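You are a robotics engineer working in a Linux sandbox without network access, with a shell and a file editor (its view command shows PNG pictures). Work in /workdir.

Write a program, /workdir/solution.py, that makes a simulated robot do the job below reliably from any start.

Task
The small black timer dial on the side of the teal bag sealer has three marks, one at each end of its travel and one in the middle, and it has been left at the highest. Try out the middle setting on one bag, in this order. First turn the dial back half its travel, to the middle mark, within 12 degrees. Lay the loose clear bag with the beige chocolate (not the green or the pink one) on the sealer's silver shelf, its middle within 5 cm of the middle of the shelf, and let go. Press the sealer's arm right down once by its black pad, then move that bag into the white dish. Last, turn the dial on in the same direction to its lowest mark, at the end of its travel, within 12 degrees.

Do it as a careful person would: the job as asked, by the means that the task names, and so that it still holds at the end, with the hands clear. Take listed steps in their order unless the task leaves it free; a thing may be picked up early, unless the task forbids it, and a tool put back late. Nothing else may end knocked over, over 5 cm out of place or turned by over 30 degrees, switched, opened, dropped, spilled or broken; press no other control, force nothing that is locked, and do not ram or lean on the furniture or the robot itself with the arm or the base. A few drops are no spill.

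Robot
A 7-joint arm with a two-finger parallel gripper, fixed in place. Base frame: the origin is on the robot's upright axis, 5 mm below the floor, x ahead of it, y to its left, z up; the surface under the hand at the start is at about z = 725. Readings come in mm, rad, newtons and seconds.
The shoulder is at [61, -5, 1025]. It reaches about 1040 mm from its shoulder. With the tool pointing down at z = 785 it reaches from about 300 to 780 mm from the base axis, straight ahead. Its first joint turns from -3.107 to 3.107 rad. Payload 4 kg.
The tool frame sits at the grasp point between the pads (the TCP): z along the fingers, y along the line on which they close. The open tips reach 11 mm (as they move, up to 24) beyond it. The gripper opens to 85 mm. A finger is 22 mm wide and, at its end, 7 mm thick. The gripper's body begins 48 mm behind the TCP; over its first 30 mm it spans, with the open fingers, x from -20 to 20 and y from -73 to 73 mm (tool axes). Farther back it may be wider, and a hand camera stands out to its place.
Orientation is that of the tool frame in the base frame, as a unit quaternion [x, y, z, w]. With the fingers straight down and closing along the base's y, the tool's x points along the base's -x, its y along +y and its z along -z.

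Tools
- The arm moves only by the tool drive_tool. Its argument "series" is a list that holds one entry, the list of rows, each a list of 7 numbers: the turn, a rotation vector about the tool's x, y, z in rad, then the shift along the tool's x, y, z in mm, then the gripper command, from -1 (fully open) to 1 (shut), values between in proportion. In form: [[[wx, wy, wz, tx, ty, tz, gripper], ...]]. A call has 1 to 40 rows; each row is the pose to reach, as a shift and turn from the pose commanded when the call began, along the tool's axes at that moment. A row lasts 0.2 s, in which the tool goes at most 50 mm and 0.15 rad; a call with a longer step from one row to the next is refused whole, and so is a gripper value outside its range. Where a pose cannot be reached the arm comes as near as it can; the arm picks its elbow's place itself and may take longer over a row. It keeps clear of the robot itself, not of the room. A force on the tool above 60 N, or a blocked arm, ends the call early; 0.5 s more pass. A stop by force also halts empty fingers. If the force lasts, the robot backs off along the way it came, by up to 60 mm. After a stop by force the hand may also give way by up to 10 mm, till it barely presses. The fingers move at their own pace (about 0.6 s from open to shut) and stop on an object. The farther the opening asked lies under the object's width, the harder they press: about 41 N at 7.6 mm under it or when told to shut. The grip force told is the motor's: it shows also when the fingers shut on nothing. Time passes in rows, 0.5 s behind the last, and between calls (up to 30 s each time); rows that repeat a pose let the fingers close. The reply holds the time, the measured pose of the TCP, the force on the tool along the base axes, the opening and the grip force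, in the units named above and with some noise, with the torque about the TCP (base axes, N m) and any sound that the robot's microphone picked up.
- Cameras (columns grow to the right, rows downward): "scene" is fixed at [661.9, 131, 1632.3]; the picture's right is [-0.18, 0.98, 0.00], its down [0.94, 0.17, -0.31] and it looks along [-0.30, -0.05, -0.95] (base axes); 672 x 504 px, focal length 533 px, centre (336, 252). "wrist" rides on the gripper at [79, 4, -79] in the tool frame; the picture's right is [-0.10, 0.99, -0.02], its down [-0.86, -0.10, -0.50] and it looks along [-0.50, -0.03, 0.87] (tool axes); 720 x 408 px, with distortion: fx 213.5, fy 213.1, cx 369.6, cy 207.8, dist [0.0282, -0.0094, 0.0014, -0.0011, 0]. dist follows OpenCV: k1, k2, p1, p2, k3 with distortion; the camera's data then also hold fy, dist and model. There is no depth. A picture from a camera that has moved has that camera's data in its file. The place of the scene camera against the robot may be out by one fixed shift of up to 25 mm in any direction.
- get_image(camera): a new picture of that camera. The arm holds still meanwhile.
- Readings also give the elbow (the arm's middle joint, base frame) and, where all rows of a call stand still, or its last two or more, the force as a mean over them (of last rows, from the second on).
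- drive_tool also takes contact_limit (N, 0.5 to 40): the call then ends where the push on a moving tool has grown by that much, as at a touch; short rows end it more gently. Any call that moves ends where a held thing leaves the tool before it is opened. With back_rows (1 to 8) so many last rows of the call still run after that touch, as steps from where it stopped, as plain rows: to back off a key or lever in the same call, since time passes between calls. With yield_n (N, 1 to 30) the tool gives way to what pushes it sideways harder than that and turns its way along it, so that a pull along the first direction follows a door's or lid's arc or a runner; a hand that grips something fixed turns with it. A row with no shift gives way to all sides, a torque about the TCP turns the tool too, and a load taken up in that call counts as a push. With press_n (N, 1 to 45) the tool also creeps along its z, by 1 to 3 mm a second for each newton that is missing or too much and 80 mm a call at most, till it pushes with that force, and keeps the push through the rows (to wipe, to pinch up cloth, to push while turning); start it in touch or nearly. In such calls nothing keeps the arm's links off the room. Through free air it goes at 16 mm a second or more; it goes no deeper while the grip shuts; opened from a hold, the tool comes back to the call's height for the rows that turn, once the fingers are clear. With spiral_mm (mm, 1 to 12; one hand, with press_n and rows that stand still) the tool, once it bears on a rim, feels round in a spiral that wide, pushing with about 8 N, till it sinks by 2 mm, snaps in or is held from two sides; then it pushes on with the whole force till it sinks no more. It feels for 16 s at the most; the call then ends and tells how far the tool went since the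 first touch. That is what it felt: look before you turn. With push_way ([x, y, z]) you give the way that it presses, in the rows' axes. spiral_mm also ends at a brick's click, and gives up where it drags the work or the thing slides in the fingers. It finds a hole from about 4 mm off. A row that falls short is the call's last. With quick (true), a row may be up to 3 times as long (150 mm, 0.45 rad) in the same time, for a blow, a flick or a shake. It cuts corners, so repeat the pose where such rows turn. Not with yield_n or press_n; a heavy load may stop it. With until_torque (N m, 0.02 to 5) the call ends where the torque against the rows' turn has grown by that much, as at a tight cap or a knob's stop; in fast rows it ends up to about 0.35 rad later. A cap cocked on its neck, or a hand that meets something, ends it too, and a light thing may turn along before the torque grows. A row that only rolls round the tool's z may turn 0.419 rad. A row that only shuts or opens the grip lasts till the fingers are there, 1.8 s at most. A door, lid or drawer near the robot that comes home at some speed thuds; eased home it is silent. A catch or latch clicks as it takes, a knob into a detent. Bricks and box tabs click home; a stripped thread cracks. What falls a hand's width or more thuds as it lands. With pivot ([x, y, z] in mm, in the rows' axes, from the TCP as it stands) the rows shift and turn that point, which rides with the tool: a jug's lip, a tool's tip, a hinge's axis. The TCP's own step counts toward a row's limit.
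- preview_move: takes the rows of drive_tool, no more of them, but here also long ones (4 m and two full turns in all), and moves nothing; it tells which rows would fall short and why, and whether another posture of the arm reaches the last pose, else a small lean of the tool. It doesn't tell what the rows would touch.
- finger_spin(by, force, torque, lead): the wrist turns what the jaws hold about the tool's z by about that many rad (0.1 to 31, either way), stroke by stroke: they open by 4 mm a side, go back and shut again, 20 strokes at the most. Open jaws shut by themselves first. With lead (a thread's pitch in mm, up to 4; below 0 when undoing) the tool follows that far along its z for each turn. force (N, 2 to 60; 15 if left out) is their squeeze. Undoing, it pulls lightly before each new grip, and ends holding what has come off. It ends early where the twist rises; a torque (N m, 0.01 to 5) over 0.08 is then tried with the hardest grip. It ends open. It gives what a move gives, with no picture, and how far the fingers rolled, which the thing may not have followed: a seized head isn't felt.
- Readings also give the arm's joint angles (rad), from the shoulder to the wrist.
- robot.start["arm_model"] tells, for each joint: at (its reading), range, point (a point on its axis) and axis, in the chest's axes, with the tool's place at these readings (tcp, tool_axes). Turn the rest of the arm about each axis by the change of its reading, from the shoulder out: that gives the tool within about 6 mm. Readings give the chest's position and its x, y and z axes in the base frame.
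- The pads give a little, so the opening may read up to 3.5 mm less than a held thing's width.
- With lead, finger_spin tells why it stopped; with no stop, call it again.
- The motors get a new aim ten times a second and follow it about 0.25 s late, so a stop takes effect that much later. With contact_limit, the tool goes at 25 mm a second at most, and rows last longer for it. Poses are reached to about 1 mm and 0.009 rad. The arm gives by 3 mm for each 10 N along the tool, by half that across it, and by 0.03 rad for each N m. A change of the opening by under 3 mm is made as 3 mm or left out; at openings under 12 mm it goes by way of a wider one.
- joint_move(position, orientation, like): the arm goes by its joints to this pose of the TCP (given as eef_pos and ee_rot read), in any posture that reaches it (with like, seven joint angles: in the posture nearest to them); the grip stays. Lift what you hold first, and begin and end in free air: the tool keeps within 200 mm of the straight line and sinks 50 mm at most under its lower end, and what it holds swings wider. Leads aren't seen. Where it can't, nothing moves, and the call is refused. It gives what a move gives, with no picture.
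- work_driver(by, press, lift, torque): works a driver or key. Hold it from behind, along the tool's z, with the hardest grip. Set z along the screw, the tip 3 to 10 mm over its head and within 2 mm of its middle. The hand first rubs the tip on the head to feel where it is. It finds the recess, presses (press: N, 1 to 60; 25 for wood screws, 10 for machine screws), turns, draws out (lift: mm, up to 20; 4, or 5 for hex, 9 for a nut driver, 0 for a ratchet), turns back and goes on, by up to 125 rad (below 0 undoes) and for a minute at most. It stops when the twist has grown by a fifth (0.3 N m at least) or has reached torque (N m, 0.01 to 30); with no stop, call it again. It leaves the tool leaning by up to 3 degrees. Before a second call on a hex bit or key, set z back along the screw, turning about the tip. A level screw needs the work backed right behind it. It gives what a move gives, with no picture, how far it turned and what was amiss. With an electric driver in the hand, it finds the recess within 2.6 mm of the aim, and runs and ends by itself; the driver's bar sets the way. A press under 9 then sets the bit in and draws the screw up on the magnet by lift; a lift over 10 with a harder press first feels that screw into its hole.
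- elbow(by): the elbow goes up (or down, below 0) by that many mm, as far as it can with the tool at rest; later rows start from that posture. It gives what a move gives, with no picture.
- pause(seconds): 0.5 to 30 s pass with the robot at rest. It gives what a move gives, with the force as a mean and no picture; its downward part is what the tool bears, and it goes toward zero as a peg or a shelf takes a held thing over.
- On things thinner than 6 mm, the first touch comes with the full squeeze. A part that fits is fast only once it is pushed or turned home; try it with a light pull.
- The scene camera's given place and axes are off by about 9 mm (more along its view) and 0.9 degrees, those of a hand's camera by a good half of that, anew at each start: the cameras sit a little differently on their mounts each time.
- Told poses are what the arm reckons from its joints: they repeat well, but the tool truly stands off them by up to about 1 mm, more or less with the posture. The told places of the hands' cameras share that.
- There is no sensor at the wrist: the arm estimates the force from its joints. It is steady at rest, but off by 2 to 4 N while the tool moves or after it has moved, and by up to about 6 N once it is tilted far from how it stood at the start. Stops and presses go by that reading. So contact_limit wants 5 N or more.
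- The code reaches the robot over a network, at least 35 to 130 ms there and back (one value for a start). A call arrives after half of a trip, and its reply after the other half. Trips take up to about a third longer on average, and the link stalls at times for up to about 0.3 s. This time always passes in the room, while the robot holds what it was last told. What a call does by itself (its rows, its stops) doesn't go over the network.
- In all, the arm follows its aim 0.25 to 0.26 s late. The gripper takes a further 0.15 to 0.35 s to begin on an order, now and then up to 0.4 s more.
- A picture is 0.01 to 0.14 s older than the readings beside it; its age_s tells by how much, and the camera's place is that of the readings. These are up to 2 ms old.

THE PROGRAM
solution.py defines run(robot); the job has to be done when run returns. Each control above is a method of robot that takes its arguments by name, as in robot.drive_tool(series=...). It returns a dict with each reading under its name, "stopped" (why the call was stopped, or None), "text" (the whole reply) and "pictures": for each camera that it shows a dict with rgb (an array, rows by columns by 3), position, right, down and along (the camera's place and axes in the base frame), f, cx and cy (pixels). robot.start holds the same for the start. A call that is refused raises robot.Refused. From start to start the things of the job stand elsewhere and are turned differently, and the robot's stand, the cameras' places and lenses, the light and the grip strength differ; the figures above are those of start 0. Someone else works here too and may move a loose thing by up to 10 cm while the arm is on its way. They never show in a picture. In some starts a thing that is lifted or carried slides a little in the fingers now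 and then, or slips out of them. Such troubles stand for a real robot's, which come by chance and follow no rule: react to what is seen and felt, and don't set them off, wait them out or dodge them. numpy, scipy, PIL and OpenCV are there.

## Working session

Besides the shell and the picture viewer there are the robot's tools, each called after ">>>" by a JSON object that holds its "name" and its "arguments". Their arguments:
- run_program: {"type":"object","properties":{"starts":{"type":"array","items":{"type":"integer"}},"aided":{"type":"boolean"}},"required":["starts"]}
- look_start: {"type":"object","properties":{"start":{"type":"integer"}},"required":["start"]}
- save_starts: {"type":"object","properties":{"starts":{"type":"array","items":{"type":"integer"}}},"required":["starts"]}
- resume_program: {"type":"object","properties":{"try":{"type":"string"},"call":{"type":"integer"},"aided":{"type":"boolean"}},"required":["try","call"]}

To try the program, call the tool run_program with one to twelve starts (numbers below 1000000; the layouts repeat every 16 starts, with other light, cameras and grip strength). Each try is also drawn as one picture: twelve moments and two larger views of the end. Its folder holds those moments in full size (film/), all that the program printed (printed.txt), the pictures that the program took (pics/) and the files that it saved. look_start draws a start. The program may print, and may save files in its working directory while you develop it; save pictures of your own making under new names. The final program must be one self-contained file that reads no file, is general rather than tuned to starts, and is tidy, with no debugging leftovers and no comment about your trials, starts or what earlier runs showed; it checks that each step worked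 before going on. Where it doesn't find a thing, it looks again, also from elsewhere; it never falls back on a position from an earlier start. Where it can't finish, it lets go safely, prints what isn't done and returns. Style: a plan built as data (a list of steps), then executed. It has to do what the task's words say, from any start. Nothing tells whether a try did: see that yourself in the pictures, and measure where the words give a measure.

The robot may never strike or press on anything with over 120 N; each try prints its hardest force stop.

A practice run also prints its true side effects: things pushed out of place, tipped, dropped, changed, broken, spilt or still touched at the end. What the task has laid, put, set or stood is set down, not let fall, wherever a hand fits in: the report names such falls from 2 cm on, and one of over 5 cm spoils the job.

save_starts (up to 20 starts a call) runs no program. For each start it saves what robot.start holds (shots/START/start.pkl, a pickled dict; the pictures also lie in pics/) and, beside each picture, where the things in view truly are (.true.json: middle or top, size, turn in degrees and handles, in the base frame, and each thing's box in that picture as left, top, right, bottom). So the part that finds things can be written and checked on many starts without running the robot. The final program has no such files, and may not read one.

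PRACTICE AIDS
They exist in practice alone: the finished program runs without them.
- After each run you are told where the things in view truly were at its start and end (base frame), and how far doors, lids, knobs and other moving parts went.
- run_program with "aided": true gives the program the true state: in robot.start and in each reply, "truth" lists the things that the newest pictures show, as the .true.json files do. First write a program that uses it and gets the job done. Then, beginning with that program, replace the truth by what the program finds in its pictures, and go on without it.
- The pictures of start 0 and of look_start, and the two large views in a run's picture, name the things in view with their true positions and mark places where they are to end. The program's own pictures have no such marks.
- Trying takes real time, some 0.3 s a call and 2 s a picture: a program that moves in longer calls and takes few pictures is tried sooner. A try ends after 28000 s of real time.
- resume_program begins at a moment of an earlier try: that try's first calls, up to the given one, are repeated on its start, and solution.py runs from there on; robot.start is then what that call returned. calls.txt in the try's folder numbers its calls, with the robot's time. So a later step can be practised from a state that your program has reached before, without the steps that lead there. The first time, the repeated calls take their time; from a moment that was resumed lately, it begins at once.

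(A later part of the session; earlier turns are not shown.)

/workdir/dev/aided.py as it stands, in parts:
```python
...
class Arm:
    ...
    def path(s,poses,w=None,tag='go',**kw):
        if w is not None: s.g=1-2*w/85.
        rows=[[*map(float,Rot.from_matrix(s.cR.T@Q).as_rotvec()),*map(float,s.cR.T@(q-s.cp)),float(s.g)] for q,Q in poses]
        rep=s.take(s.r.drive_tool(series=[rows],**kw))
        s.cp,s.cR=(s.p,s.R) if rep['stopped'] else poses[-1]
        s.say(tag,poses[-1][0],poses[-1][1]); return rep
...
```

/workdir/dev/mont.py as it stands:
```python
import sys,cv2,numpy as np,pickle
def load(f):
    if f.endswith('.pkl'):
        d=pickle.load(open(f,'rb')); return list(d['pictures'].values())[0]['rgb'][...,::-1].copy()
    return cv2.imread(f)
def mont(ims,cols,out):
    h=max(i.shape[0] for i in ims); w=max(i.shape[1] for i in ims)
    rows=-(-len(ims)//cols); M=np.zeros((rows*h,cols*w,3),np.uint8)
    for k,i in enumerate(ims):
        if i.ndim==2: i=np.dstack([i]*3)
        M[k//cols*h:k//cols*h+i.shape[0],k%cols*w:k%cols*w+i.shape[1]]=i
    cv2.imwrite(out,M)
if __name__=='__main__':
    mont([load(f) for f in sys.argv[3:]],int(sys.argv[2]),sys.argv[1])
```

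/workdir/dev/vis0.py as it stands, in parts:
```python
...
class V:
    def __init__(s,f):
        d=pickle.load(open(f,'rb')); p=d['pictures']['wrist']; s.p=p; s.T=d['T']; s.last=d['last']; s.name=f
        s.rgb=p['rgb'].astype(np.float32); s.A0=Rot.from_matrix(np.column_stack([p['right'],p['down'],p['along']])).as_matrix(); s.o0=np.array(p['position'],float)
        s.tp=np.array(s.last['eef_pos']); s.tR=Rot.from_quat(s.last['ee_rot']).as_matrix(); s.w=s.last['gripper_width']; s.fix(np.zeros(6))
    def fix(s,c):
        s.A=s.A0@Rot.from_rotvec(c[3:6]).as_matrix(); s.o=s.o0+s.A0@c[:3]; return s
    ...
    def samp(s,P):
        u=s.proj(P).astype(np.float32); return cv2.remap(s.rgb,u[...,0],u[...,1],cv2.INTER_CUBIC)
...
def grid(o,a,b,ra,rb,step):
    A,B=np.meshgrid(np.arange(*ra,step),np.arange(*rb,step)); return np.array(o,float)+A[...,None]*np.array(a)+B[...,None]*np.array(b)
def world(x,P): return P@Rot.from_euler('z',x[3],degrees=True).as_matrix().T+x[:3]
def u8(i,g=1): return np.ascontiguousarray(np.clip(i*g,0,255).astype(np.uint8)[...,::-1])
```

View /workdir/dev/m.png

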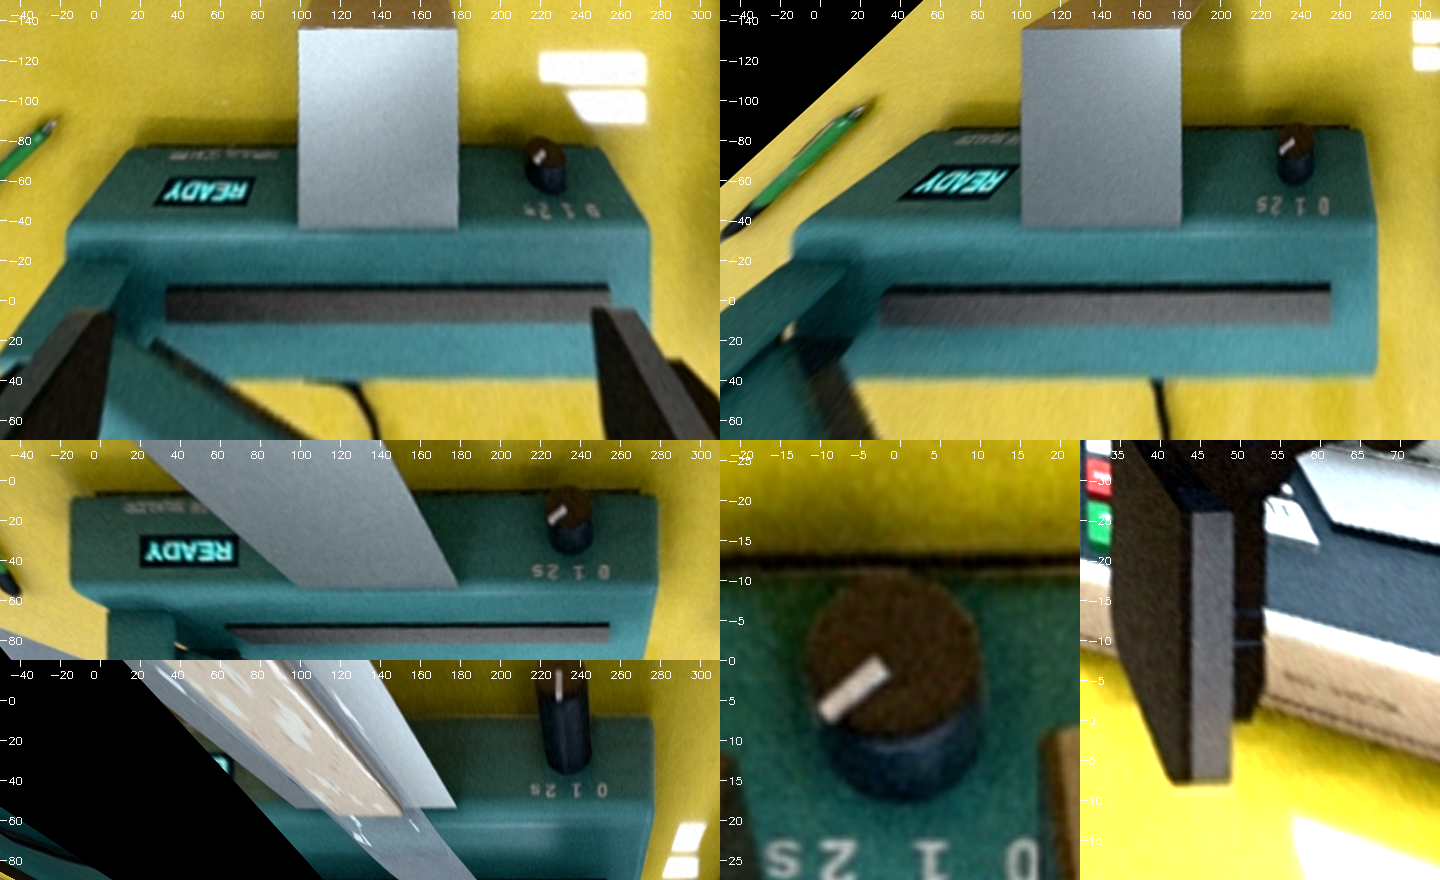

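```bash
cd /workdir; cat > dev/bagrect.py <<'E'
from vis0 import *
import json
C=json.load(open('dev/ba.json')); ims=[]; avg=[]
for run in C:
    if run.endswith('t5') or run.endswith('t1'): continue
    for tag,k in [('survey',0),('survey',1),('survey',2),('bagfar',0),('bagnear',0),('bagpre',0),('bagat',0),('baglift',0),('shelfpre',0),('shelfover',0),('laid',0),('laidfar',0),('bagpre',1),('dishpre',0),('indish',0),('end',0)]:
        v=V(sorted(glob.glob(f'{run}/*_{tag}_wrist.pkl'))[k]).fix(np.array(C[run])); b=v.T['filled almond bag']
        x=np.r_[b['centre'],b['yaw']+90]
        ims.append(u8(v.samp(world(x,grid([0,0,3],[0,1,0],[1,0,0],(-42,42),(-76,76),.9)))))
        if tag=='bagnear': avg.append(v.samp(world(x,grid([0,0,3],[0,1,0],[1,0,0],(-42,42),(-76,76),1))))
mont(ims,16,'dev/m.png')
a=np.mean(avg,0); np.set_printoptions(linewidth=200)
print([(k-42,int(t)) for k,t in enumerate(a[30:80].mean(0)[:,1]) if 11<abs(k-42)<25]); print([(k-76,int(t)) for k,t in enumerate(a[:,32:52].mean(1)[:,1]) if 10<k<26 or 82<k<95])
E
python3 dev/bagrect.py
```

```text
[(-24, 181), (-23, 190), (-22, 190), (-21, 187), (-20, 182), (-19, 177), (-18, 173), (-17, 170), (-16, 178), (-15, 194), (-14, 202), (-13, 205), (-12, 206), (12, 198), (13, 198), (14, 199), (15, 190), (16, 170), (17, 167), (18, 170), (19, 171), (20, 174), (21, 178), (22, 178), (23, 175), (24, 169)]
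[(-65, 146), (-64, 161), (-63, 159), (-62, 157), (-61, 150), (-60, 143), (-59, 131), (-58, 123), (-57, 122), (-56, 128), (-55, 164), (-54, 187), (-53, 190), (-52, 190), (-51, 191), (7, 200), (8, 204), (9, 208), (10, 210), (11, 207), (12, 204), (13, 204), (14, 205), (15, 200), (16, 186), (17, 173), (18, 168)]
```

View /workdir/dev/m.png

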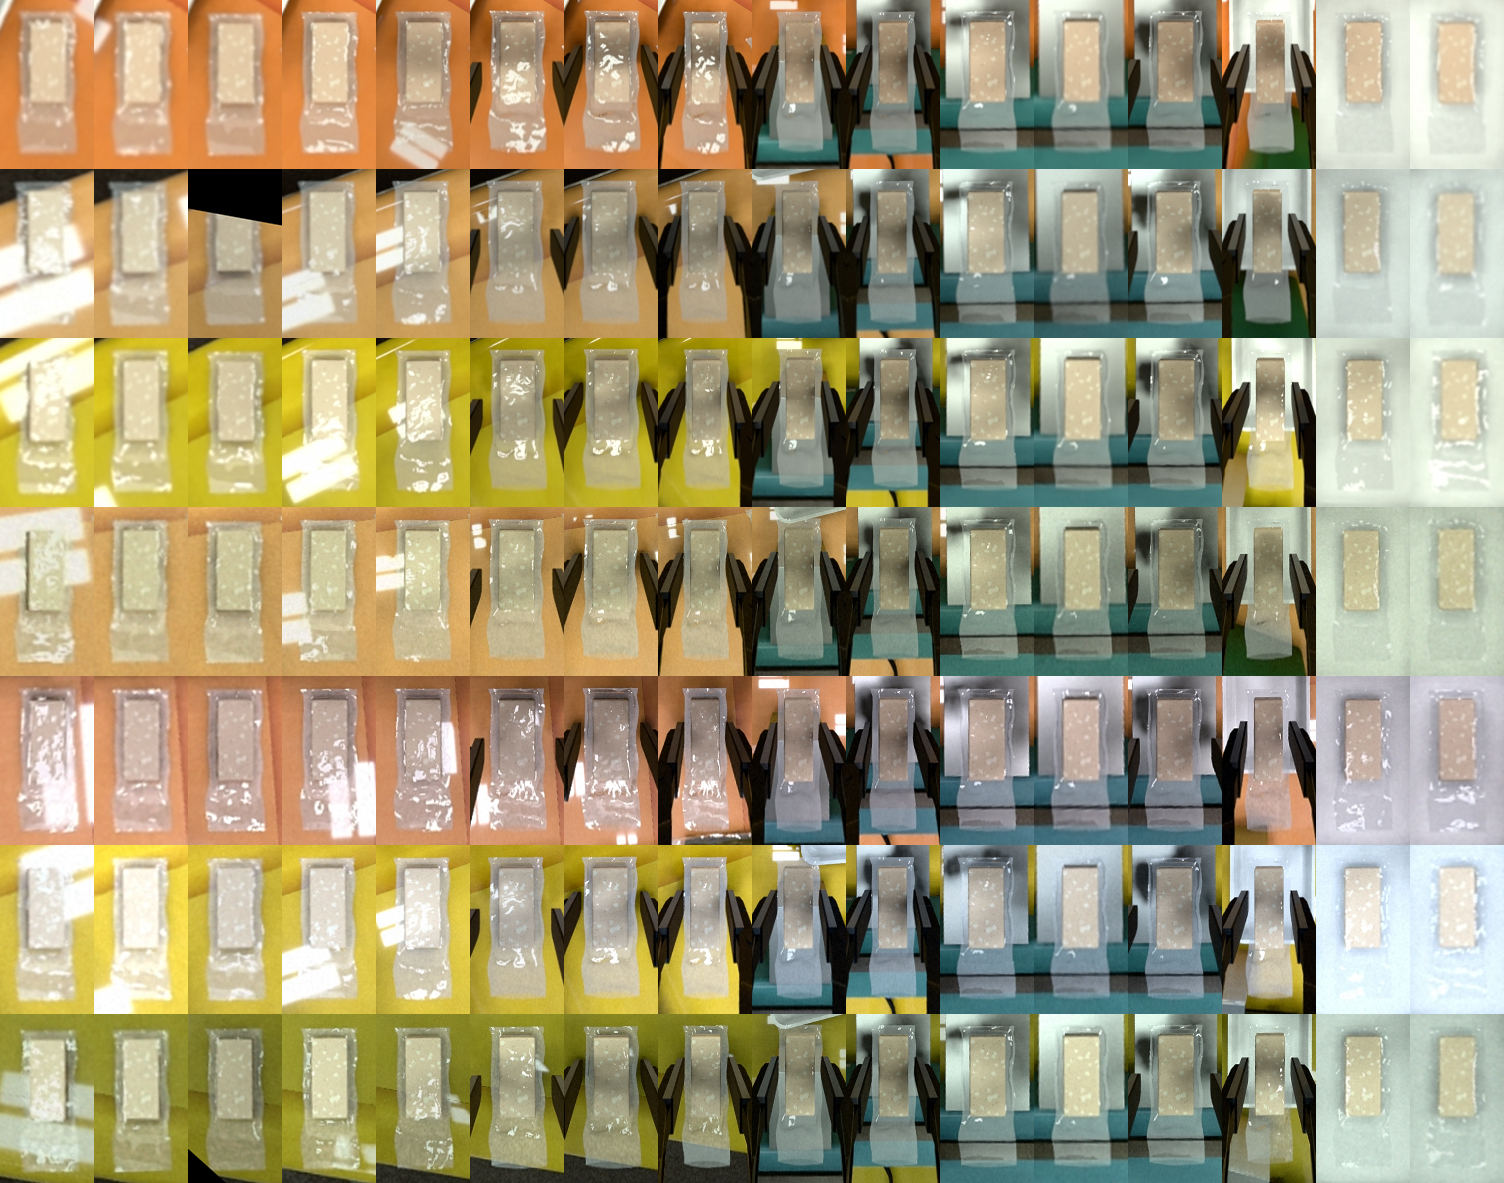

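```bash
cd /workdir; mkdir -p src; cat > src/10_head.py <<'E'
"""Try out the bag sealer's middle timer setting on the bag with the beige chocolate.

Lengths are in mm and angles in degrees unless stated. Everything is found with the wrist camera.
The sealer's frame stands on the table under its hinge: x points away from the dial's side,
y along the sealer toward the pad, z up. The bag's frame sits under the middle of the
chocolate, with x toward the bag's open end.
"""
from dataclasses import dataclass, replace

import cv2
import numpy as np
from scipy.ndimage import gaussian_filter1d
from scipy.optimize import least_squares
from scipy.spatial.transform import Rotation

# Robot and room
DOWN = np.diag([-1.0, 1.0, -1.0])
OPEN = 85.0
FINGER_HALF_WIDTH = 11.0
SHOULDER_X = 60.0
ROUGH_TABLE_Z = 725.0

# Sealer, in its own frame
SHELF_Z = 55.0
SHELF_MIDDLE = np.array([-86.0, 140.0, SHELF_Z])
SHELF_HALF = np.array([50.0, 40.0])
DIAL_ROOT = np.array([-36.0, 235.0, 27.0])
DIAL_FACE = np.array([-49.5, 235.0, 27.0])
DIAL_RADIUS = 11.0
HINGE = np.array([0.0, 0.0, 76.0])
PAD_FROM_HINGE = np.array([0.0, 245.0, 24.0])
ARM_TRAVEL = 20.0
MIDDLE_MARK, LOWEST_MARK = 0.0, -50.0

# Bag and dish
CHOCOLATE_HALF = np.array([35.5, 15.5])
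CHOCOLATE_TOP = 7.0
BAG_MIDDLE = np.array([19.5, 0.0, 0.0])
BAG_HALF = np.array([64.0, 24.0])
DISH_HALF = np.array([95.0, 65.0])
DISH_FLOOR_HALF = np.array([86.0, 56.0])
DISH_RIM, DISH_FLOOR = 21.0, 4.0


class Failed(Exception):
    """A step cannot be finished."""


# ---------------------------------------------------------------- geometry

def turn(axis, degrees):
    return Rotation.from_euler(axis, degrees, degrees=True).as_matrix()


def wrap(angle, period=360.0):
    return (angle + period / 2) % period - period / 2


def unit(vectors):
    return vectors / np.maximum(np.linalg.norm(vectors, axis=-1, keepdims=True), 1e-9)


def ramp(values, zero, one):
    return np.clip((values - zero) / (one - zero), 0.0, 1.0)


def lattice(xs, ys, zs):
    """All points with these coordinates, as an array of points with one axis for each range."""
    return np.squeeze(np.stack(np.meshgrid(xs, ys, zs, indexing="ij"), -1)).astype(float)


def hand_axes(yaw, lean=0.0):
    """Fingers down, leaning forward by `lean`; the camera looks toward the heading `yaw`."""
    return turn("z", yaw) @ turn("y", -lean) @ DOWN


def tip_reach(opening):
    """How far the finger tips stand beyond the TCP; they swing on links as they close."""
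    return 11.0 + 0.935 * (np.sqrt(57.15 ** 2 - (opening / 2 - 5.0) ** 2) - 43.0)


@dataclass(frozen=True)
class Frame:
    """The place and heading of a thing that lies level."""
    x: float
    y: float
    z: float
    yaw: float = 0.0

    @property
    def origin(self):
        return np.array([self.x, self.y, self.z])

    def to_base(self, points):
        return np.asarray(points, float) @ turn("z", self.yaw).T + self.origin

    def to_local(self, points):
        return (np.asarray(points, float) - self.origin) @ turn("z", self.yaw)

    def moved(self, shift, by=0.0):
        return Frame(*self.to_base(shift), self.yaw + by)

    def is_near(self, other, mm, degrees, period=360.0):
        return (np.hypot(self.x - other.x, self.y - other.y) < mm
                and abs(wrap(self.yaw - other.yaw, period)) < degrees)


E
cat > src/20_view.py <<'E'
# ---------------------------------------------------------------- pictures

@dataclass
class Calibration:
    """What is learnt about the wrist camera: its mount's error (mm, rad) and its colour cast."""
    mount: np.ndarray
    white: np.ndarray


@dataclass
class View:
    """A wrist picture and the state of the hand that took it."""
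    picture: dict
    tcp: np.ndarray
    tool_axes: np.ndarray
    opening: float
    calibration: Calibration

    @property
    def rgb(self):
        return (self.picture["rgb"] / self.calibration.white).astype(np.float32)

    def camera(self):
        told = np.column_stack([self.picture[axis] for axis in ("right", "down", "along")])
        shift, twist = np.split(self.calibration.mount, 2)
        return self.picture["position"] + told @ shift, told @ cv2.Rodrigues(twist)[0]

    def project(self, points):
        """Pixels of base points; those outside the lens's field land far off the picture."""
        origin, axes = self.camera()
        local = (points - origin) @ axes
        depth = np.maximum(local[..., 2], 1.0)
        x, y = local[..., 0] / depth, local[..., 1] / depth
        k1, k2, p1, p2, k3 = self.picture["dist"]
        r2 = x * x + y * y
        gain = 1 + r2 * (k1 + r2 * (k2 + r2 * k3))
        column = self.picture["f"] * (x * gain + 2 * p1 * x * y + p2 * (r2 + 2 * x * x))
        row = self.picture["fy"] * (y * gain + 2 * p2 * x * y + p1 * (r2 + 2 * y * y))
        pixels = np.stack([column + self.picture["cx"], row + self.picture["cy"]], -1) - 0.5
        return np.where((r2 < 3.6)[..., None], pixels, -1000.0)

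    def sees(self, points):
        """Which base points lie in the picture and are not hidden by the gripper."""
        pixels = self.project(points)
        height, width = self.picture["rgb"].shape[:2]
        clear = np.all((pixels > 2) & (pixels < [width - 3, height - 3]), axis=-1)
        eye = (self.camera()[0] - self.tcp) @ self.tool_axes
        rays = (points - self.tcp) @ self.tool_axes - eye
        for across in (19.0, 11.0, 4.0, -4.0, -11.0, -19.0):
            share = (across - eye[0]) / np.minimum(rays[..., 0], -1e-6)
            out = np.abs(eye[1] + share * rays[..., 1]) - self.opening / 2
            back = tip_reach(self.opening) - (eye[2] + share * rays[..., 2])
            finger = (abs(across) < 12) & (back > -1) & (out > -1) & (out < 12)
            links = (back > 30) & (out > -2 - np.maximum(back - 42, 0) * self.opening / OPEN)
            clear &= ~((share < 1) & (out < 50) & (finger | links | (back > 62)))
        return clear

    def sample(self, image, points):
        return pixel_values(image, self.project(points))


def pixel_values(image, pixels):
    rows = pixels.reshape(-1, pixels.shape[-2], 2).astype(np.float32)
    values = cv2.remap(image, rows, None, cv2.INTER_LINEAR, borderMode=cv2.BORDER_REPLICATE)
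    return values.reshape(pixels.shape[:-1] + image.shape[2:])


@dataclass
class Edges:
    """Points on a thing's edges. Walking along an edge, the lighter side is seen on the left.
    A rounded edge is given by its axis, with its radius toward that side."""
    points: np.ndarray
    tangents: np.ndarray
    radii: np.ndarray

    @classmethod
    def along(cls, segments):
        samples = []
        for start, end, count, radius in segments:
            start, end = np.array(start, float), np.array(end, float)
            for share in (np.arange(count) + 0.5) / count:
                samples.append((start + share * (end - start), unit(end - start), radius))
        return cls(*map(np.array, zip(*samples)))

    def seen_from(self, view, origin, axes):
        """Outline points, tangents and normals (toward the lighter side) in the base frame."""
        points, tangents = self.points @ axes.T + origin, self.tangents @ axes.T
        normals = unit(np.cross(tangents, points - view.camera()[0]))
        return points + self.radii[:, None] * normals, tangents, normals


def trace_edges(view, image, points, tangents, reach):
    """Look across each expected edge for the step in `image`: its pixel, direction and weight."""
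    pixels = view.project(points)
    along = unit(view.project(points + tangents) - pixels)
    across = along[:, ::-1] * [1, -1]
    offsets = np.arange(-reach - 2, reach + 2.1, 0.125)
    lines = pixels[:, None] + offsets[:, None] * across[:, None]
    profile = np.mean([pixel_values(image, lines + k * along[:, None]) for k in (-1, 0, 1)], 0)
    slope = gaussian_filter1d(profile, 5, axis=1, order=1, mode="nearest") * 8
    best = np.argmax(slope * np.exp(-0.5 * (offsets / (reach + 2)) ** 2), axis=1)
    weight = ramp(slope[np.arange(len(best)), best], 1.5, 6.0) * (np.abs(offsets[best]) < reach)
    return pixels + offsets[best, None] * across, across, weight


def edge_misfit(view, points, trace):
    found, across, weight = trace
    return weight * np.sum((view.project(points) - found) * across, axis=1)


E
cat > src/30_sealer.py <<'E'
# ---------------------------------------------------------------- the fingers and the sealer

def finger_edges():
    """The outline of the open fingers' ends, in the tool frame."""
    one = [((-11, 42.6, -18), (-11, 42.6, 7), 8, 0),
           ((-9, 42.6, 11), (9, 42.6, 11), 6, 0),
           ((11, 43.5, 11), (11, 48, 11), 3, 0),
           ((11, 49.5, 9), (11, 49.5, 4), 3, 0),
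           ((11, 54, -2), (11, 54, -16), 5, 0)]
    mirror = np.array([1, -1, 1])
    return Edges.along(one + [(mirror * b, mirror * a, n, r) for a, b, n, r in one])


def dial_arc(centre, start, end, count):
    angles = np.radians(np.linspace(start, end, count + 1))
    rim = centre + DIAL_RADIUS * np.column_stack([0 * angles, np.cos(angles), np.sin(angles)])
    return [(a, b, 1, 0) for a, b in zip(rim, rim[1:])]


def sealer_edges():
    """Where the sealer's teal ends: at its outline, the heating strip, the shelf and the dial."""
    body = [((-30, 265, 12), (-30, -5, 12), 18, -6),
            ((30, 60, 47), (30, 265, 47), 14, -6),
            ((-30, 272, 45), (-30, 272, 14), 5, -6),
            ((28, 272, 47), (-28, 272, 47), 6, -6),
            ((-30, -12, 14), (-30, -12, 45), 4, -6)]
    strip = [((-7, 40, 53), (-7, 250, 53), 14, 0),
             ((7, 250, 55), (7, 40, 55), 14, 0)]
    shelf = [((-36, 177, 55), (-36, 103, 55), 8, 0),
             ((-65, 180, 55), (-39, 180, 55), 5, 0),
             ((-39, 100, 55), (-65, 100, 55), 5, 0)]
    dial = (dial_arc(DIAL_ROOT, 10, 170, 10) + dial_arc(DIAL_FACE, 170, 225, 5)
            + dial_arc(DIAL_FACE, 315, 370, 5))
    return Edges.along(body + strip + shelf + dial)


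FINGER_EDGES = finger_edges()
SEALER_EDGES = sealer_edges()


def teal_image(view):
    rgb = view.rgb
    return np.maximum(rgb[..., 1] - rgb[..., 0], 0)


def finger_outline(view):
    return FINGER_EDGES.seen_from(view, view.tcp, view.tool_axes)


def sealer_outline(view, sealer):
    return SEALER_EDGES.seen_from(view, sealer.origin, turn("z", sealer.yaw))


def trace_fingers(views):
    """Shift the camera so that the fingers show where they are. Returns a function that gives
    their misfit. They are what stays dark in every one of these open-handed views."""
    view = views[0]
    light = np.max([v.rgb.max(axis=2) for v in views], axis=0)
    soft = cv2.GaussianBlur(light, (0, 0), 1.5)
    points, tangents, normals = finger_outline(view)
    steps = np.arange(-16.5, 17, 1.5)
    shifts = lattice(steps, steps, steps).reshape(-1, 3)
    tried = points - (shifts @ view.camera()[1].T)[:, None]
    contrast = view.sample(soft, tried + normals) - view.sample(soft, tried - normals)
    mount = view.calibration.mount
    mount[:3] += shifts[np.argmax(contrast.sum(axis=1))]
    trace = trace_edges(view, light, points, tangents, 3.0)

    def misfit(shift=None):
        if shift is not None:
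            mount[:3] = shift
        return edge_misfit(view, points, trace)

    mount[:3] = least_squares(misfit, mount[:3].copy(), loss="soft_l1").x
    return misfit


def spot_sealer(views, table_z):
    """A rough frame for the sealer, from the largest patch of teal, or None."""
    masks = []
    for view in views:
        red, green, blue = cv2.split(cv2.GaussianBlur(view.rgb, (0, 0), 1.0) + 4)
        masks.append(ramp(red / green, 0.85, 0.7) * ramp(blue / green, 0.75, 0.9)
                     * ramp(green, 25, 40))

    def teal_share(points):
        seen = [view.sees(points) for view in views]
        teal = [s * view.sample(mask, points) for s, view, mask in zip(seen, views, masks)]
        return np.sum(teal, axis=0) / np.maximum(np.sum(seen, axis=0), 1)

    plane = lattice(np.arange(200, 1000, 4), np.arange(-500, 800, 4), table_z + SHELF_Z)
    patches = cv2.morphologyEx(np.uint8(teal_share(plane) > 0.5), cv2.MORPH_CLOSE, np.ones((7, 7)))
    count, labels, stats, _ = cv2.connectedComponentsWithStats(patches)
    if count < 2:
        return None
    patch = plane[labels == 1 + np.argmax(stats[1:, cv2.CC_STAT_AREA])]
    if len(patch) < 400:
        return None
    x, y, _ = patch.mean(axis=0)
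    across = np.linalg.eigh(np.cov(patch[:, :2].T))[1][:, 0]
    across *= np.sign(across @ [x, y])
    heading = np.degrees(np.arctan2(across[1], across[0]))

    steps = np.arange(-64, 65, 8)
    shifts = lattice(steps, steps, [-8, 0, 8]).reshape(-1, 3)
    best, best_score = None, 0.0
    for yaw in heading + np.arange(-20, 21, 4):
        sealer = Frame(x, y, table_z, yaw).moved([0, -130, 0])
        score = np.zeros(len(shifts))
        for view, mask in zip(views, masks):
            points, _, normals = sealer_outline(view, sealer)
            tried, out = points[::2] + shifts[:, None], 6 * normals[::2]
            score += np.sum(view.sample(mask, tried + out) - view.sample(mask, tried - out), axis=1)
        if score.max() > best_score:
            best, best_score = Frame(*(sealer.origin + shifts[np.argmax(score)]), yaw), score.max()
    return best


def fit_sealer(views, sealer, finger_misfit=None):
    """Fit the sealer's edges to the views; None if they don't fit. With the fingers' misfit, the
    table's height and the camera's mount are fitted as well."""
    calibration = views[0].calibration
    images = [teal_image(view) for view in views]
    values = np.array([sealer.x, sealer.y, sealer.yaw, sealer.z, *calibration.mount])
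    scale = np.array([1, 1, 0.3, 1, 1, 1, 1, 0.003, 0.003, 0.003])
    free = len(values) if finger_misfit else 3

    def adopt(scaled):
        values[:free] = scaled * scale[:free]
        calibration.mount[:] = values[4:]
        return Frame(values[0], values[1], values[3], values[2])

    def sealer_misfit(frame, traces):
        return np.concatenate([edge_misfit(view, sealer_outline(view, frame)[0], trace)
                               for view, trace in zip(views, traces)])

    def misfit(scaled, traces):
        errors = sealer_misfit(adopt(scaled), traces)
        if finger_misfit:
            return np.concatenate([errors, *[finger_misfit()] * 3, 0.3 * scaled[7:]])
        return errors

    for reach in (8.0, 4.0, 2.5, 2.0):
        traces, visible = [], 0
        for view, image in zip(views, images):
            points, tangents, normals = sealer_outline(view, sealer)
            found, across, weight = trace_edges(view, image, points, tangents, reach)
            seen = view.sees(points + 3 * normals) & view.sees(points - 3 * normals)
            traces.append((found, across, weight * seen))
            visible += seen.sum()
        sealer = adopt(least_squares(misfit, (values / scale)[:free], args=(traces,),
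                                     loss="cauchy", f_scale=reach / 4, max_nfev=15).x)
    weights = np.concatenate([trace[2] for trace in traces])
    fitting = np.sum((weights > 0.3) & (np.abs(sealer_misfit(sealer, traces)) < weights))
    DEBUG.update(fit=fitting/max(visible,1),n=visible,traces=traces)  #DEV
    return sealer if fitting > max(0.55 * visible, 30) else None


def read_dial(view, sealer):
    """The angle of the dial's white pointer, clockwise from upright, or None if it doesn't show."""
    steps = np.arange(-15, 15.1, 0.25)
    face = lattice(0, steps, steps)
    light = view.sample(view.rgb.min(axis=2), sealer.to_base(DIAL_FACE + face))
    y, z = face[12:-12, 12:-12, 1], face[12:-12, 12:-12, 2]
    angles = np.arange(-70.0, 70.1, 1.0)
    scores = []
    for angle in np.radians(angles):
        outward = z * np.cos(angle) - y * np.sin(angle)
        aside = (y * np.cos(angle) + z * np.sin(angle)) / 1.3
        ridge = (1 - aside ** 2) * np.exp(-aside ** 2 / 2) * ramp(np.abs(outward - 6.5), 5.5, 4)
        ridge = (ridge / ridge[ridge > 0].sum()).astype(np.float32)
        scores.append(cv2.matchTemplate(light, ridge, cv2.TM_CCORR))
    scores = np.array(scores)
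    off_centre = np.linalg.norm(face[48:-48, 48:-48], axis=2)
    best = (scores * (1 - 0.02 * off_centre ** 2)).max(axis=(1, 2))
    DEBUG.update(dial=best.max(),off=(np.array(np.unravel_index(np.argmax(scores[np.argmax(best)]),scores.shape[1:]))-12)/4)  #DEV
    return float(angles[np.argmax(best)]) if best.max() > 6 else None


E
cat > dev/mk.sh <<'E'
#!/bin/bash
# dev build keeps #DEV lines; final build drops them
cd /workdir
cat src/*.py > dev/sol_dev.py; echo "DEBUG={}" >> dev/sol_dev.py
[ -f dev/hooks.py ] && cat dev/sol_dev.py dev/hooks.py > dev/sol_hooked.py
cat src/*.py | grep -v '#DEV' > dev/sol_final.py
E
chmod +x dev/mk.sh; dev/mk.sh
cat > dev/ev.py <<'E'
import sys,glob,pickle,json,time
sys.path.insert(0,'/workdir/dev')
from sol_dev import *
from mont import mont
import vis0
np.set_printoptions(linewidth=200,suppress=True,precision=2)
BA=json.load(open('dev/ba.json'))
def load(f,cal):
    d=pickle.load(open(f,'rb')); l=d['last']
    v=View(d['pictures']['wrist'],np.array(l['eef_pos']),Rotation.from_quat(l['ee_rot']).as_matrix(),l['gripper_width'],cal); v.T=d['T']; v.name=f; return v
def views(run,tag,cal): return [load(f,cal) for f in sorted(glob.glob(f'{run}/*_{tag}_wrist.pkl'))]
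def true_sealer(v): return Frame(*vis0.V.sealer(v))
def u8(i,g=1): return np.ascontiguousarray(np.clip(i*g,0,255).astype(np.uint8)[...,::-1])
E
cat > dev/t1.py <<'E'
from ev import *
ims=[]
for run,tag,k in [('runs/008_start0','sealer',0),('runs/008_start10','sealer',1),('runs/008_start14','dial',0),('runs/008_start3','survey',0)]:
    cal=Calibration(np.array(BA[run]),np.ones(3)); v=views(run,tag,cal)[k]; s=true_sealer(v)
    im=u8(v.rgb)
    w=vis0.V(v.name).fix(cal.mount); uv=np.stack(np.meshgrid(np.arange(720.),np.arange(408.)),-1); P=w.o+300*w.rays(uv.reshape(-1,2)); m=v.sees(P).reshape(408,720)
    im[cv2.Canny(np.uint8(m)*255,10,20)>0]=(255,0,255); im=cv2.resize(im,None,fx=2,fy=2,interpolation=cv2.INTER_CUBIC)
    for P,T,N in (sealer_outline(v,s),finger_outline(v)):
        a=v.project(P); b=a+2.5*unit(v.project(P+N)-a); al=unit(v.project(P+T)-a); print(np.sum((b-a)*(al[:,::-1]*[1,-1]),1).mean())
        for p,q in zip(a*2+.5,b*2+.5): cv2.line(im,tuple(p.round().astype(int)),tuple(q.round().astype(int)),(0,255,255)); cv2.circle(im,tuple(p.round().astype(int)),1,(0,0,255),-1)
    ims.append(im[380:800,300:1050])
mont(ims,2,'dev/m.png')
E
python3 dev/t1.py
```

```text
2.497671875526983
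2.4813929059665294
2.496822948319252
2.48748810036437
2.4531037155348994
2.4760153133400014
2.4888545140474867
2.4753470424266384
```

View /workdir/dev/m.png

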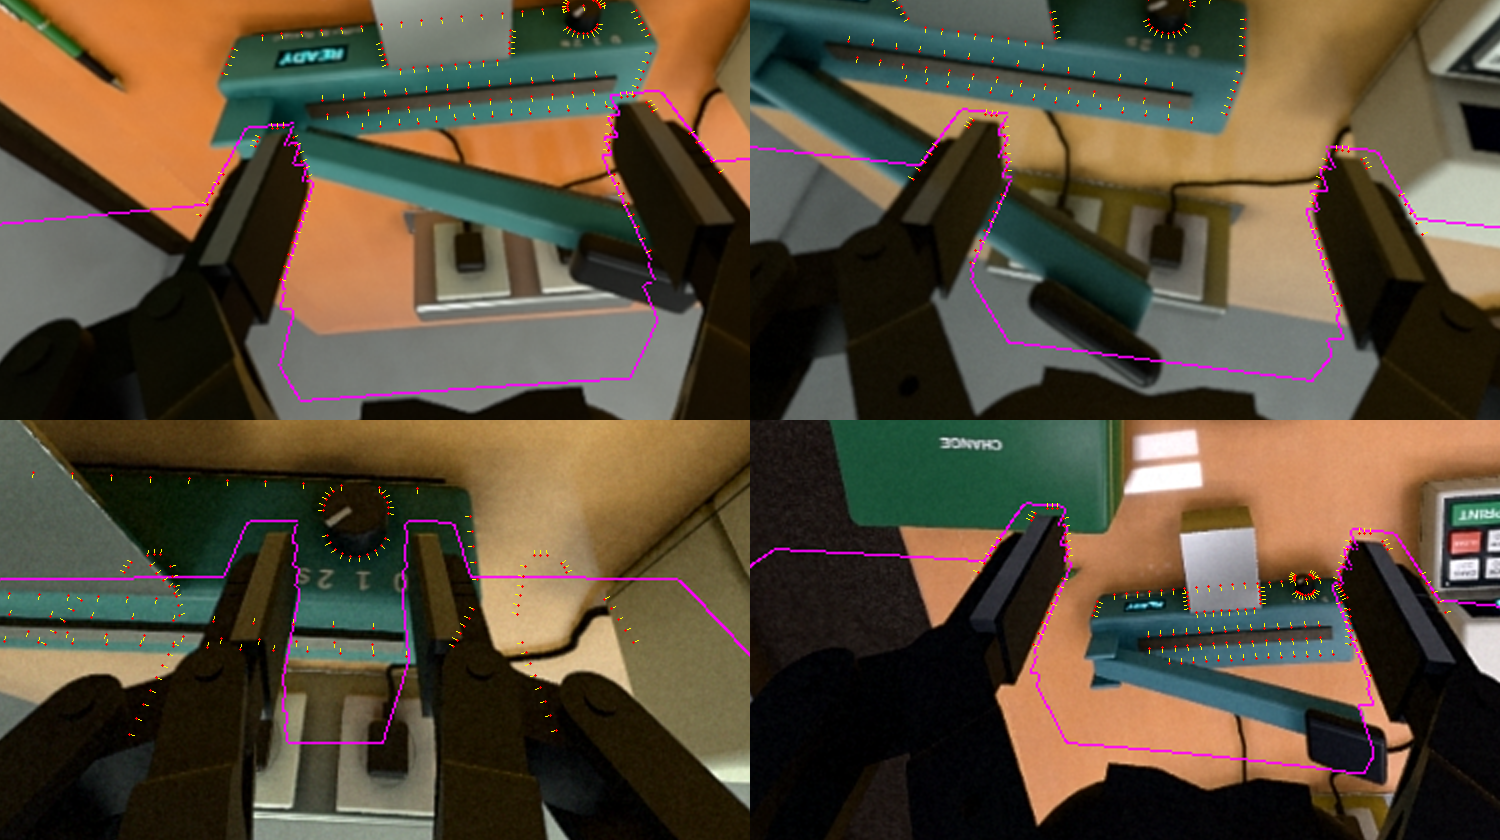

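```bash
cd /workdir; python3 - <<'E'
import re
s=open('src/30_sealer.py').read()
s=s.replace('''def trace_fingers(views):''','''def behind_shelf(view, sealer, points):
    eye, local = sealer.to_local(view.camera()[0]), sealer.to_local(points)
    share = (SHELF_Z - local[:, 2]) / (eye[2] - local[:, 2])
    crossing = (local + share[:, None] * (eye - local) - SHELF_MIDDLE)[:, :2]
    return (local[:, 2] < SHELF_Z - 1) & np.all(np.abs(crossing) < SHELF_HALF + 4, axis=1)


def trace_fingers(views):''')
s=s.replace('''            seen = view.sees(points + 3 * normals) & view.sees(points - 3 * normals)
''','''            seen = (view.sees(points + 2 * normals) & view.sees(points - 2 * normals)
                    & ~behind_shelf(view, sealer, points))
''')
open('src/30_sealer.py','w').write(s)
s=open('src/20_view.py').read()
s=s.replace('''            finger = (abs(across) < 12) & (back > -1) & (out > -1) & (out < 12)
            links = (back > 30) & (out > -2 - np.maximum(back - 42, 0) * self.opening / OPEN)
            clear &= ~((share < 1) & (out < 50) & (finger | links | (back > 62)))
''','''            finger = (abs(across) < 12) & (back > 0) & (out > -1) & (out < 12 + back / 8)
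            links = ((back > 34) & (out < back - 2)
                     & (out > -2 - np.maximum(back - 42, 0) * self.opening / OPEN))
            clear &= ~((share < 1) & (out < 50) & (finger | links | (back > 62)))
''')
open('src/20_view.py','w').write(s)
E
dev/mk.sh; cat > dev/t2.py <<'E'
from ev import *
import sol_dev
fc=[8,6,3,3,5]*2; fi=np.repeat(np.arange(10),fc)
print('finger offsets (mm toward the light side), with BA mount')
rows=[]
for run in BA:
    cal=Calibration(np.array(BA[run]),np.ones(3)); vs=views(run,'survey',cal)+views(run,'sealer',cal)+views(run,'bagfar',cal)+views(run,'bagnear',cal); v=vs[0]
    light=np.max([w.rgb.max(2) for w in vs],0); P,T,N=finger_outline(v); P2=P-1.5*N; f,ac,w=trace_edges(v,light,P2,T,5)
    mm=np.sum((f-v.project(P))*ac,1)/np.sum((v.project(P+N)-v.project(P))*ac,1)
    rows.append([np.median(mm[fi==k]) for k in range(10)]); print(run,np.array(rows[-1]),v.opening)
print(np.mean(rows,0),np.std(rows,0)); print([ (N[fi==k].mean(0)@v.tool_axes).round(2) for k in range(5)])
sc=[18,14,5,6,4,14,14,8,5,5,3,4,3,5,5]; si=np.repeat(np.arange(len(sc)),sc)
for tag,k in [('survey',0),('sealer',0),('sealer',1),('dial',0),('padpre',0)]:
    rows=[]
    for run in BA:
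        cal=Calibration(np.array(BA[run]),np.ones(3)); v=views(run,tag,cal)[k]; s=true_sealer(views(run,'survey',cal)[0])
        P,T,N=sealer_outline(v,s); f,ac,w=trace_edges(v,teal_image(v),P,T,4); ok=(w>.3)&v.sees(P+2*N)&v.sees(P-2*N)&~behind_shelf(v,s,P)
        mm=np.sum((f-v.project(P))*ac,1)/np.sum((v.project(P+N)-v.project(P))*ac,1)
        rows.append([np.median(mm[(si==k)&ok]) if ((si==k)&ok).any() else np.nan for k in range(len(sc))])
    print(tag,np.nanmedian(rows,0)); print('    sd',np.nanstd(rows,0))
E
python3 dev/t2.py 2>/dev/null
```

```text
finger offsets (mm toward the light side), with BA mount
runs/008_start0 [-0.96 -0.57 -1.51  0.33  0.09 -0.05  0.17 -1.57 -0.34 -0.87] 85.3
runs/008_start10 [ 0.83  1.12 -1.38 -1.37 -1.75 -2.28 -2.03 -1.57  1.47  1.07] 85.3
runs/008_start12 [-1.34 -1.09 -1.57  0.75  0.63  0.11  0.21 -1.8  -0.45 -1.21] 85.2
runs/008_start14 [ 0.25 -0.07 -2.68 -1.04 -1.3   0.39  0.07 -2.71 -1.01 -1.62] 85.2
runs/008_start3 [-0.26 -0.34 -2.07 -0.19 -0.83 -0.23 -0.22 -2.09 -0.25 -0.35] 85.1
runs/008_start5 [ 0.22  0.4  -1.58 -0.62 -0.84 -0.84 -0.4  -1.51  0.1  -0.45] 85.3
runs/008_start6 [ 0.21  0.27 -1.88 -0.7  -0.92 -0.7  -0.62 -1.92  0.09 -0.66] 85.1
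runs/008_start9 [-0.64  0.15 -0.94  0.37 -0.17 -0.5   0.25 -0.66  0.29 -0.16] 85.3
runs/005_start1 [-0.07 -0.49 -2.83 -0.64 -0.91 -0.33 -0.96 -3.   -0.56 -1.02] 85.1
[-0.2  -0.07 -1.83 -0.35 -0.67 -0.49 -0.39 -1.87 -0.07 -0.59] [0.64 0.61 0.58 0.67 0.69 0.73 0.7  0.65 0.66 0.72]
[array([-0.38, -0.92, -0.  ]), array([-0.  , -0.93,  0.38]), array([0.8, 0. , 0.6]), array([0.54, 0.84, 0.  ]), array([0.58, 0.82, 0.  ])]
survey [ 2.34 -5.45  0.88 -0.88  1.59 -0.76  2.4   0.6   1.75  1.13 -0.35 -0.26 -0.98  2.06  2.34]
    sd [1.1  1.41 0.85 0.75 1.44 0.68 0.74 0.61 0.93 1.31 0.67 0.55 0.55 1.41 0.  ]
sealer [ 0.84 -5.02  0.49 -1.37  0.16 -0.86  2.63  0.58  0.44  0.59  0.15  0.36  0.47  2.87  0.  ]
    sd [0.73 0.61 0.58 0.55 0.85 0.52 0.54 0.47 0.66 0.77 0.59 0.4  0.54 0.81 0.81]
sealer [-0.08 -4.19 -0.75 -1.3   0.66 -1.11  2.74  0.06  0.67  0.18  0.57  0.2   0.27  0.13  0.15]
    sd [0.49 0.58 1.16 0.97 0.81 0.55 0.58 0.5  0.98 0.97 0.41 0.5  1.16 0.93 1.13]
dial [-0.25 -2.78 -0.33   nan -0.06 -1.3   2.58 -0.3   0.08 -0.21  0.51  0.65  0.6   0.58  0.  ]
    sd [0.56 0.44 0.6   nan 0.46 0.53 0.37 0.51 0.62 0.57 0.6  0.45 0.77 0.31 0.69]
padpre [ 1.44  0.42  1.15 -1.11  1.85  0.42  1.76  0.89   nan -0.92  0.68  3.1   0.     nan   nan]
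    sd [0.52 1.34 0.63 0.74 0.77 0.35 0.45 0.42  nan 0.   0.09 0.29 0.6   nan  nan]
```

```bash
cd /workdir; python3 - <<'E'
s=open('src/30_sealer.py').read()
a=s.index('    one = [('); b=s.index('    mirror = ')
s=s[:a]+'''    one = [((-11, 43, -18), (-11, 43, 7), 8, 0),
           ((-8, 42.85, 11), (6, 42.85, 11), 5, 0),
           ((11, 43, 7.9), (11, 48, 7.9), 4, 0),
           ((11, 49.25, 7), (11, 49.25, 2), 3, 0),
           ((11, 53.2, -3), (11, 53.2, -16), 5, 0)]
'''+s[b:]
s=s.replace('((30, 60, 47), (30, 265, 47), 14, -6)','((36, 60, 48.8), (36, 265, 48.8), 14, -6)').replace('((28, 272, 47), (-28, 272, 47), 6, -6)','((32, 273, 48), (-28, 273, 48), 6, -6)')
s=s.replace('((-7, 40, 53), (-7, 250, 53), 14, 0)','((-7, 40, 54.3), (-7, 250, 54.3), 14, 0)').replace('((7, 250, 55), (7, 40, 55), 14, 0)','((8, 250, 57.4), (8, 40, 57.4), 14, 0)')
open('src/30_sealer.py','w').write(s)
E
cat > src/40_dish.py <<'E'
# ---------------------------------------------------------------- the dish and the bag

def outside_box(points, half, corner=0.0):
    """Signed distance of 2D points from a rectangle with rounded corners."""
    beyond = np.abs(points[..., :2]) - half + corner
    return (np.linalg.norm(np.maximum(beyond, 0), axis=-1)
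            + np.minimum(beyond.max(axis=-1), 0) - corner)


def zone(mask):
    return mask / max(np.sum(mask), 1e-9)


def plan_view(views, classify, centre, radius, step):
    """Colour classes on a level square, as a mean over the views: its points and its layers."""
    steps = np.arange(-radius, radius + step / 2, step)
    plane = centre + lattice(steps, steps, 0)
    seen = [view.sees(plane) for view in views]
    layers = sum(s * classify(view.sample(view.rgb, plane)) for s, view in zip(seen, views))
    return plane, (layers / np.maximum(np.sum(seen, axis=0), 1)).astype(np.float32)


def match_pattern(plane, layers, pattern, size, yaws):
    """Slide and turn a pattern of layer weights over a plan view.
    Returns the places tried, and the best score and heading at each."""
    step = plane[1, 0, 0] - plane[0, 0, 0]
    border = int(size / step)
    steps = step * np.arange(-border, border + 1)
    cells = lattice(steps, steps, 0)
    scores = np.array([sum(cv2.matchTemplate(layer, np.float32(weights), cv2.TM_CCORR)
                           for layer, weights in zip(layers, pattern(cells @ turn("z", yaw))))
                       for yaw in yaws])
    return plane[border:-border, border:-border], scores.max(axis=0), yaws[scores.argmax(axis=0)]


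def best_place(places, scores, yaws, z):
    cell = np.unravel_index(np.argmax(scores), scores.shape)
    return Frame(*places[cell][:2], z, yaws[cell]), scores[cell]


def whiteness(rgb):
    low, high = rgb.min(axis=-1), rgb.max(axis=-1) + 1
    return (ramp(low / high, 0.6, 0.75) * ramp(high, 70, 110))[None] * 2 - 1


def dish_pattern(points):
    out = outside_box(points, DISH_HALF, corner=20)
    inside = ramp(out, 1.5, -1.5)
    return [(zone(inside) + zone(inside * (out > -12))) / 4 - zone((1 - inside) * (out < 12)) / 2]


def find_dish(views, around, radius):
    """The dish's frame on the table near a frame, x along its length, or None."""
    rim = around.origin + [0, 0, DISH_RIM]
    plan = plan_view(views, whiteness, rim, radius + 126, 3.0)
    dish, score = best_place(*match_pattern(*plan, dish_pattern, 126, np.arange(-90, 90, 3.0)),
                             around.z)
    DEBUG.update(dish=score)  #DEV
    return dish if score > 0.6 else None


def colour_cast(views, dish):
    """The colour in which the camera shows the white dish, where it isn't overexposed."""
    inside = dish.to_base(lattice(np.arange(-84, 85, 3), np.arange(-54, 55, 3), DISH_RIM))
    rgb = np.concatenate([view.sample(np.float32(view.picture["rgb"]), inside)[view.sees(inside)]
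                          for view in views])
    high = rgb.max(axis=1)
    rgb = rgb[high <= max(240, np.percentile(high, 10))] + 1
    return np.median(rgb / rgb.mean(axis=1, keepdims=True), axis=0)


E
dev/mk.sh; cat > dev/t3.py <<'E'
from ev import *
out={}
for run in BA:
    t=time.process_time()
    cal=Calibration(np.zeros(6),np.ones(3)); sv=views(run,'survey',cal); ts=true_sealer(sv[0])
    trace_fingers(sv); m1=cal.mount[:3].copy()
    d=find_dish(sv,Frame(450,200,725),300); td=sv[-1].T['white dish']; cal.white=colour_cast(sv,d)
    s0=spot_sealer(sv,725); s1=fit_sealer(sv,s0,trace_fingers(sv)); f1=DEBUG['fit']
    vs=sv+views(run,'sealer',cal)[:2]; s2=fit_sealer(vs,s1,trace_fingers(vs)); f2=DEBUG['fit']
    e=lambda s:np.r_[ts.to_local(s.to_base(DIAL_FACE))-DIAL_FACE,s.yaw-ts.yaw].round(1)
    print(run[5:],'dish',(d.origin-td['top'])[:2].round(),wrap(d.yaw-td['yaw']-90,180),round(float(DEBUG['dish']),2),cal.white,'| spot',e(s0),'fit',e(s1),round(f1,2),e(s2),round(f2,2),'mount',(cal.mount-BA[run])[:3].round(1),np.degrees(cal.mount-BA[run])[3:].round(2),round(time.process_time()-t,1))
    s=''
    for v in views(run,'dial',cal)[:6:2]+views(run,'dial',cal)[5:]:
        s3=fit_sealer([v],s2); f3=DEBUG['fit']; a=read_dial(v,s3 or s2); s+=f"  {e(s3) if s3 else None} {f3:.2f} n{DEBUG['n']} da {a-v.T['sealer timer dial']['now']:.1f} ({DEBUG['dial']:.0f} {DEBUG['off']})"
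    print(s)
    out[run]=(cal.mount,cal.white,s2.x,s2.y,s2.z,s2.yaw)
pickle.dump(out,open('dev/cal.pkl','wb'))
E
python3 dev/t3.py | sed 's/  */ /g'
```

```text
008_start0 dish [0. 0.] -2.0 0.65 [1. 1.03 0.97] | spot [ 6.4 -2. -8.1 -1.6] fit [ 4.5 -0.2 -4.5 0.1] 0.83 [ 2. 0.6 -0.7 0. ] 0.86 mount [-0.6 0.4 0.2] [-0.09 0.12 0.07] 0.9
 [ 3.6 0.1 -0.7 -0.5] 0.78 n73 da -1.0 (73 [-0.5 -1. ]) [ 2.6 -0.1 -0.7 -0.3] 0.77 n73 da -0.2 (76 [ 0. -0.75]) [ 4.1 -1.1 -0.7 -0.5] 0.76 n71 da -1.6 (80 [ 0.5 -0.75]) [ 5.6 -1.8 -0.7 -0.8] 0.66 n70 da -2.0 (65 [ 1.25 -1.25])
008_start10 dish [0. 0.] -1.0 0.74 [0.97 1.03 0.99] | spot [ 0.3 -6.6 6.9 1.3] fit [ 5.8 1.1 -7.2 -0.1] 0.71 [ 2.4 1.2 -0.1 0.2] 0.79 mount [1.8 0.4 0.8] [-0.17 0.02 -0.03] 0.8
 [ 3.5 0.8 -0.1 -0.3] 0.68 n63 da 1.0 (52 [-0.25 -1.25]) [ 2.9 0.6 -0.1 -0.2] 0.78 n63 da 1.3 (57 [ 0. -0.75]) [ 3.6 0.4 -0.1 -0.3] 0.71 n63 da -1.0 (57 [ 0. -0.75]) [ 3.4 1. -0.1 -0.3] 0.64 n64 da -1.3 (50 [-0.25 -1. ])Traceback (most recent call last):
  File "/workdir/dev/t3.py", line 7, in <module>
    d=find_dish(sv,Frame(450,200,725),300); td=sv[-1].T['white dish']; cal.white=colour_cast(sv,d)
                                                                                 ~~~~~~~~~~~^^^^^^
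  File "/workdir/dev/sol_dev.py", line 469, in colour_cast
    inside = dish.to_base(lattice(np.arange(-84, 85, 3), np.arange(-54, 55, 3), DISH_RIM))
             ^^^^^^^^^^^^
AttributeError: 'NoneType' object has no attribute 'to_base'
```

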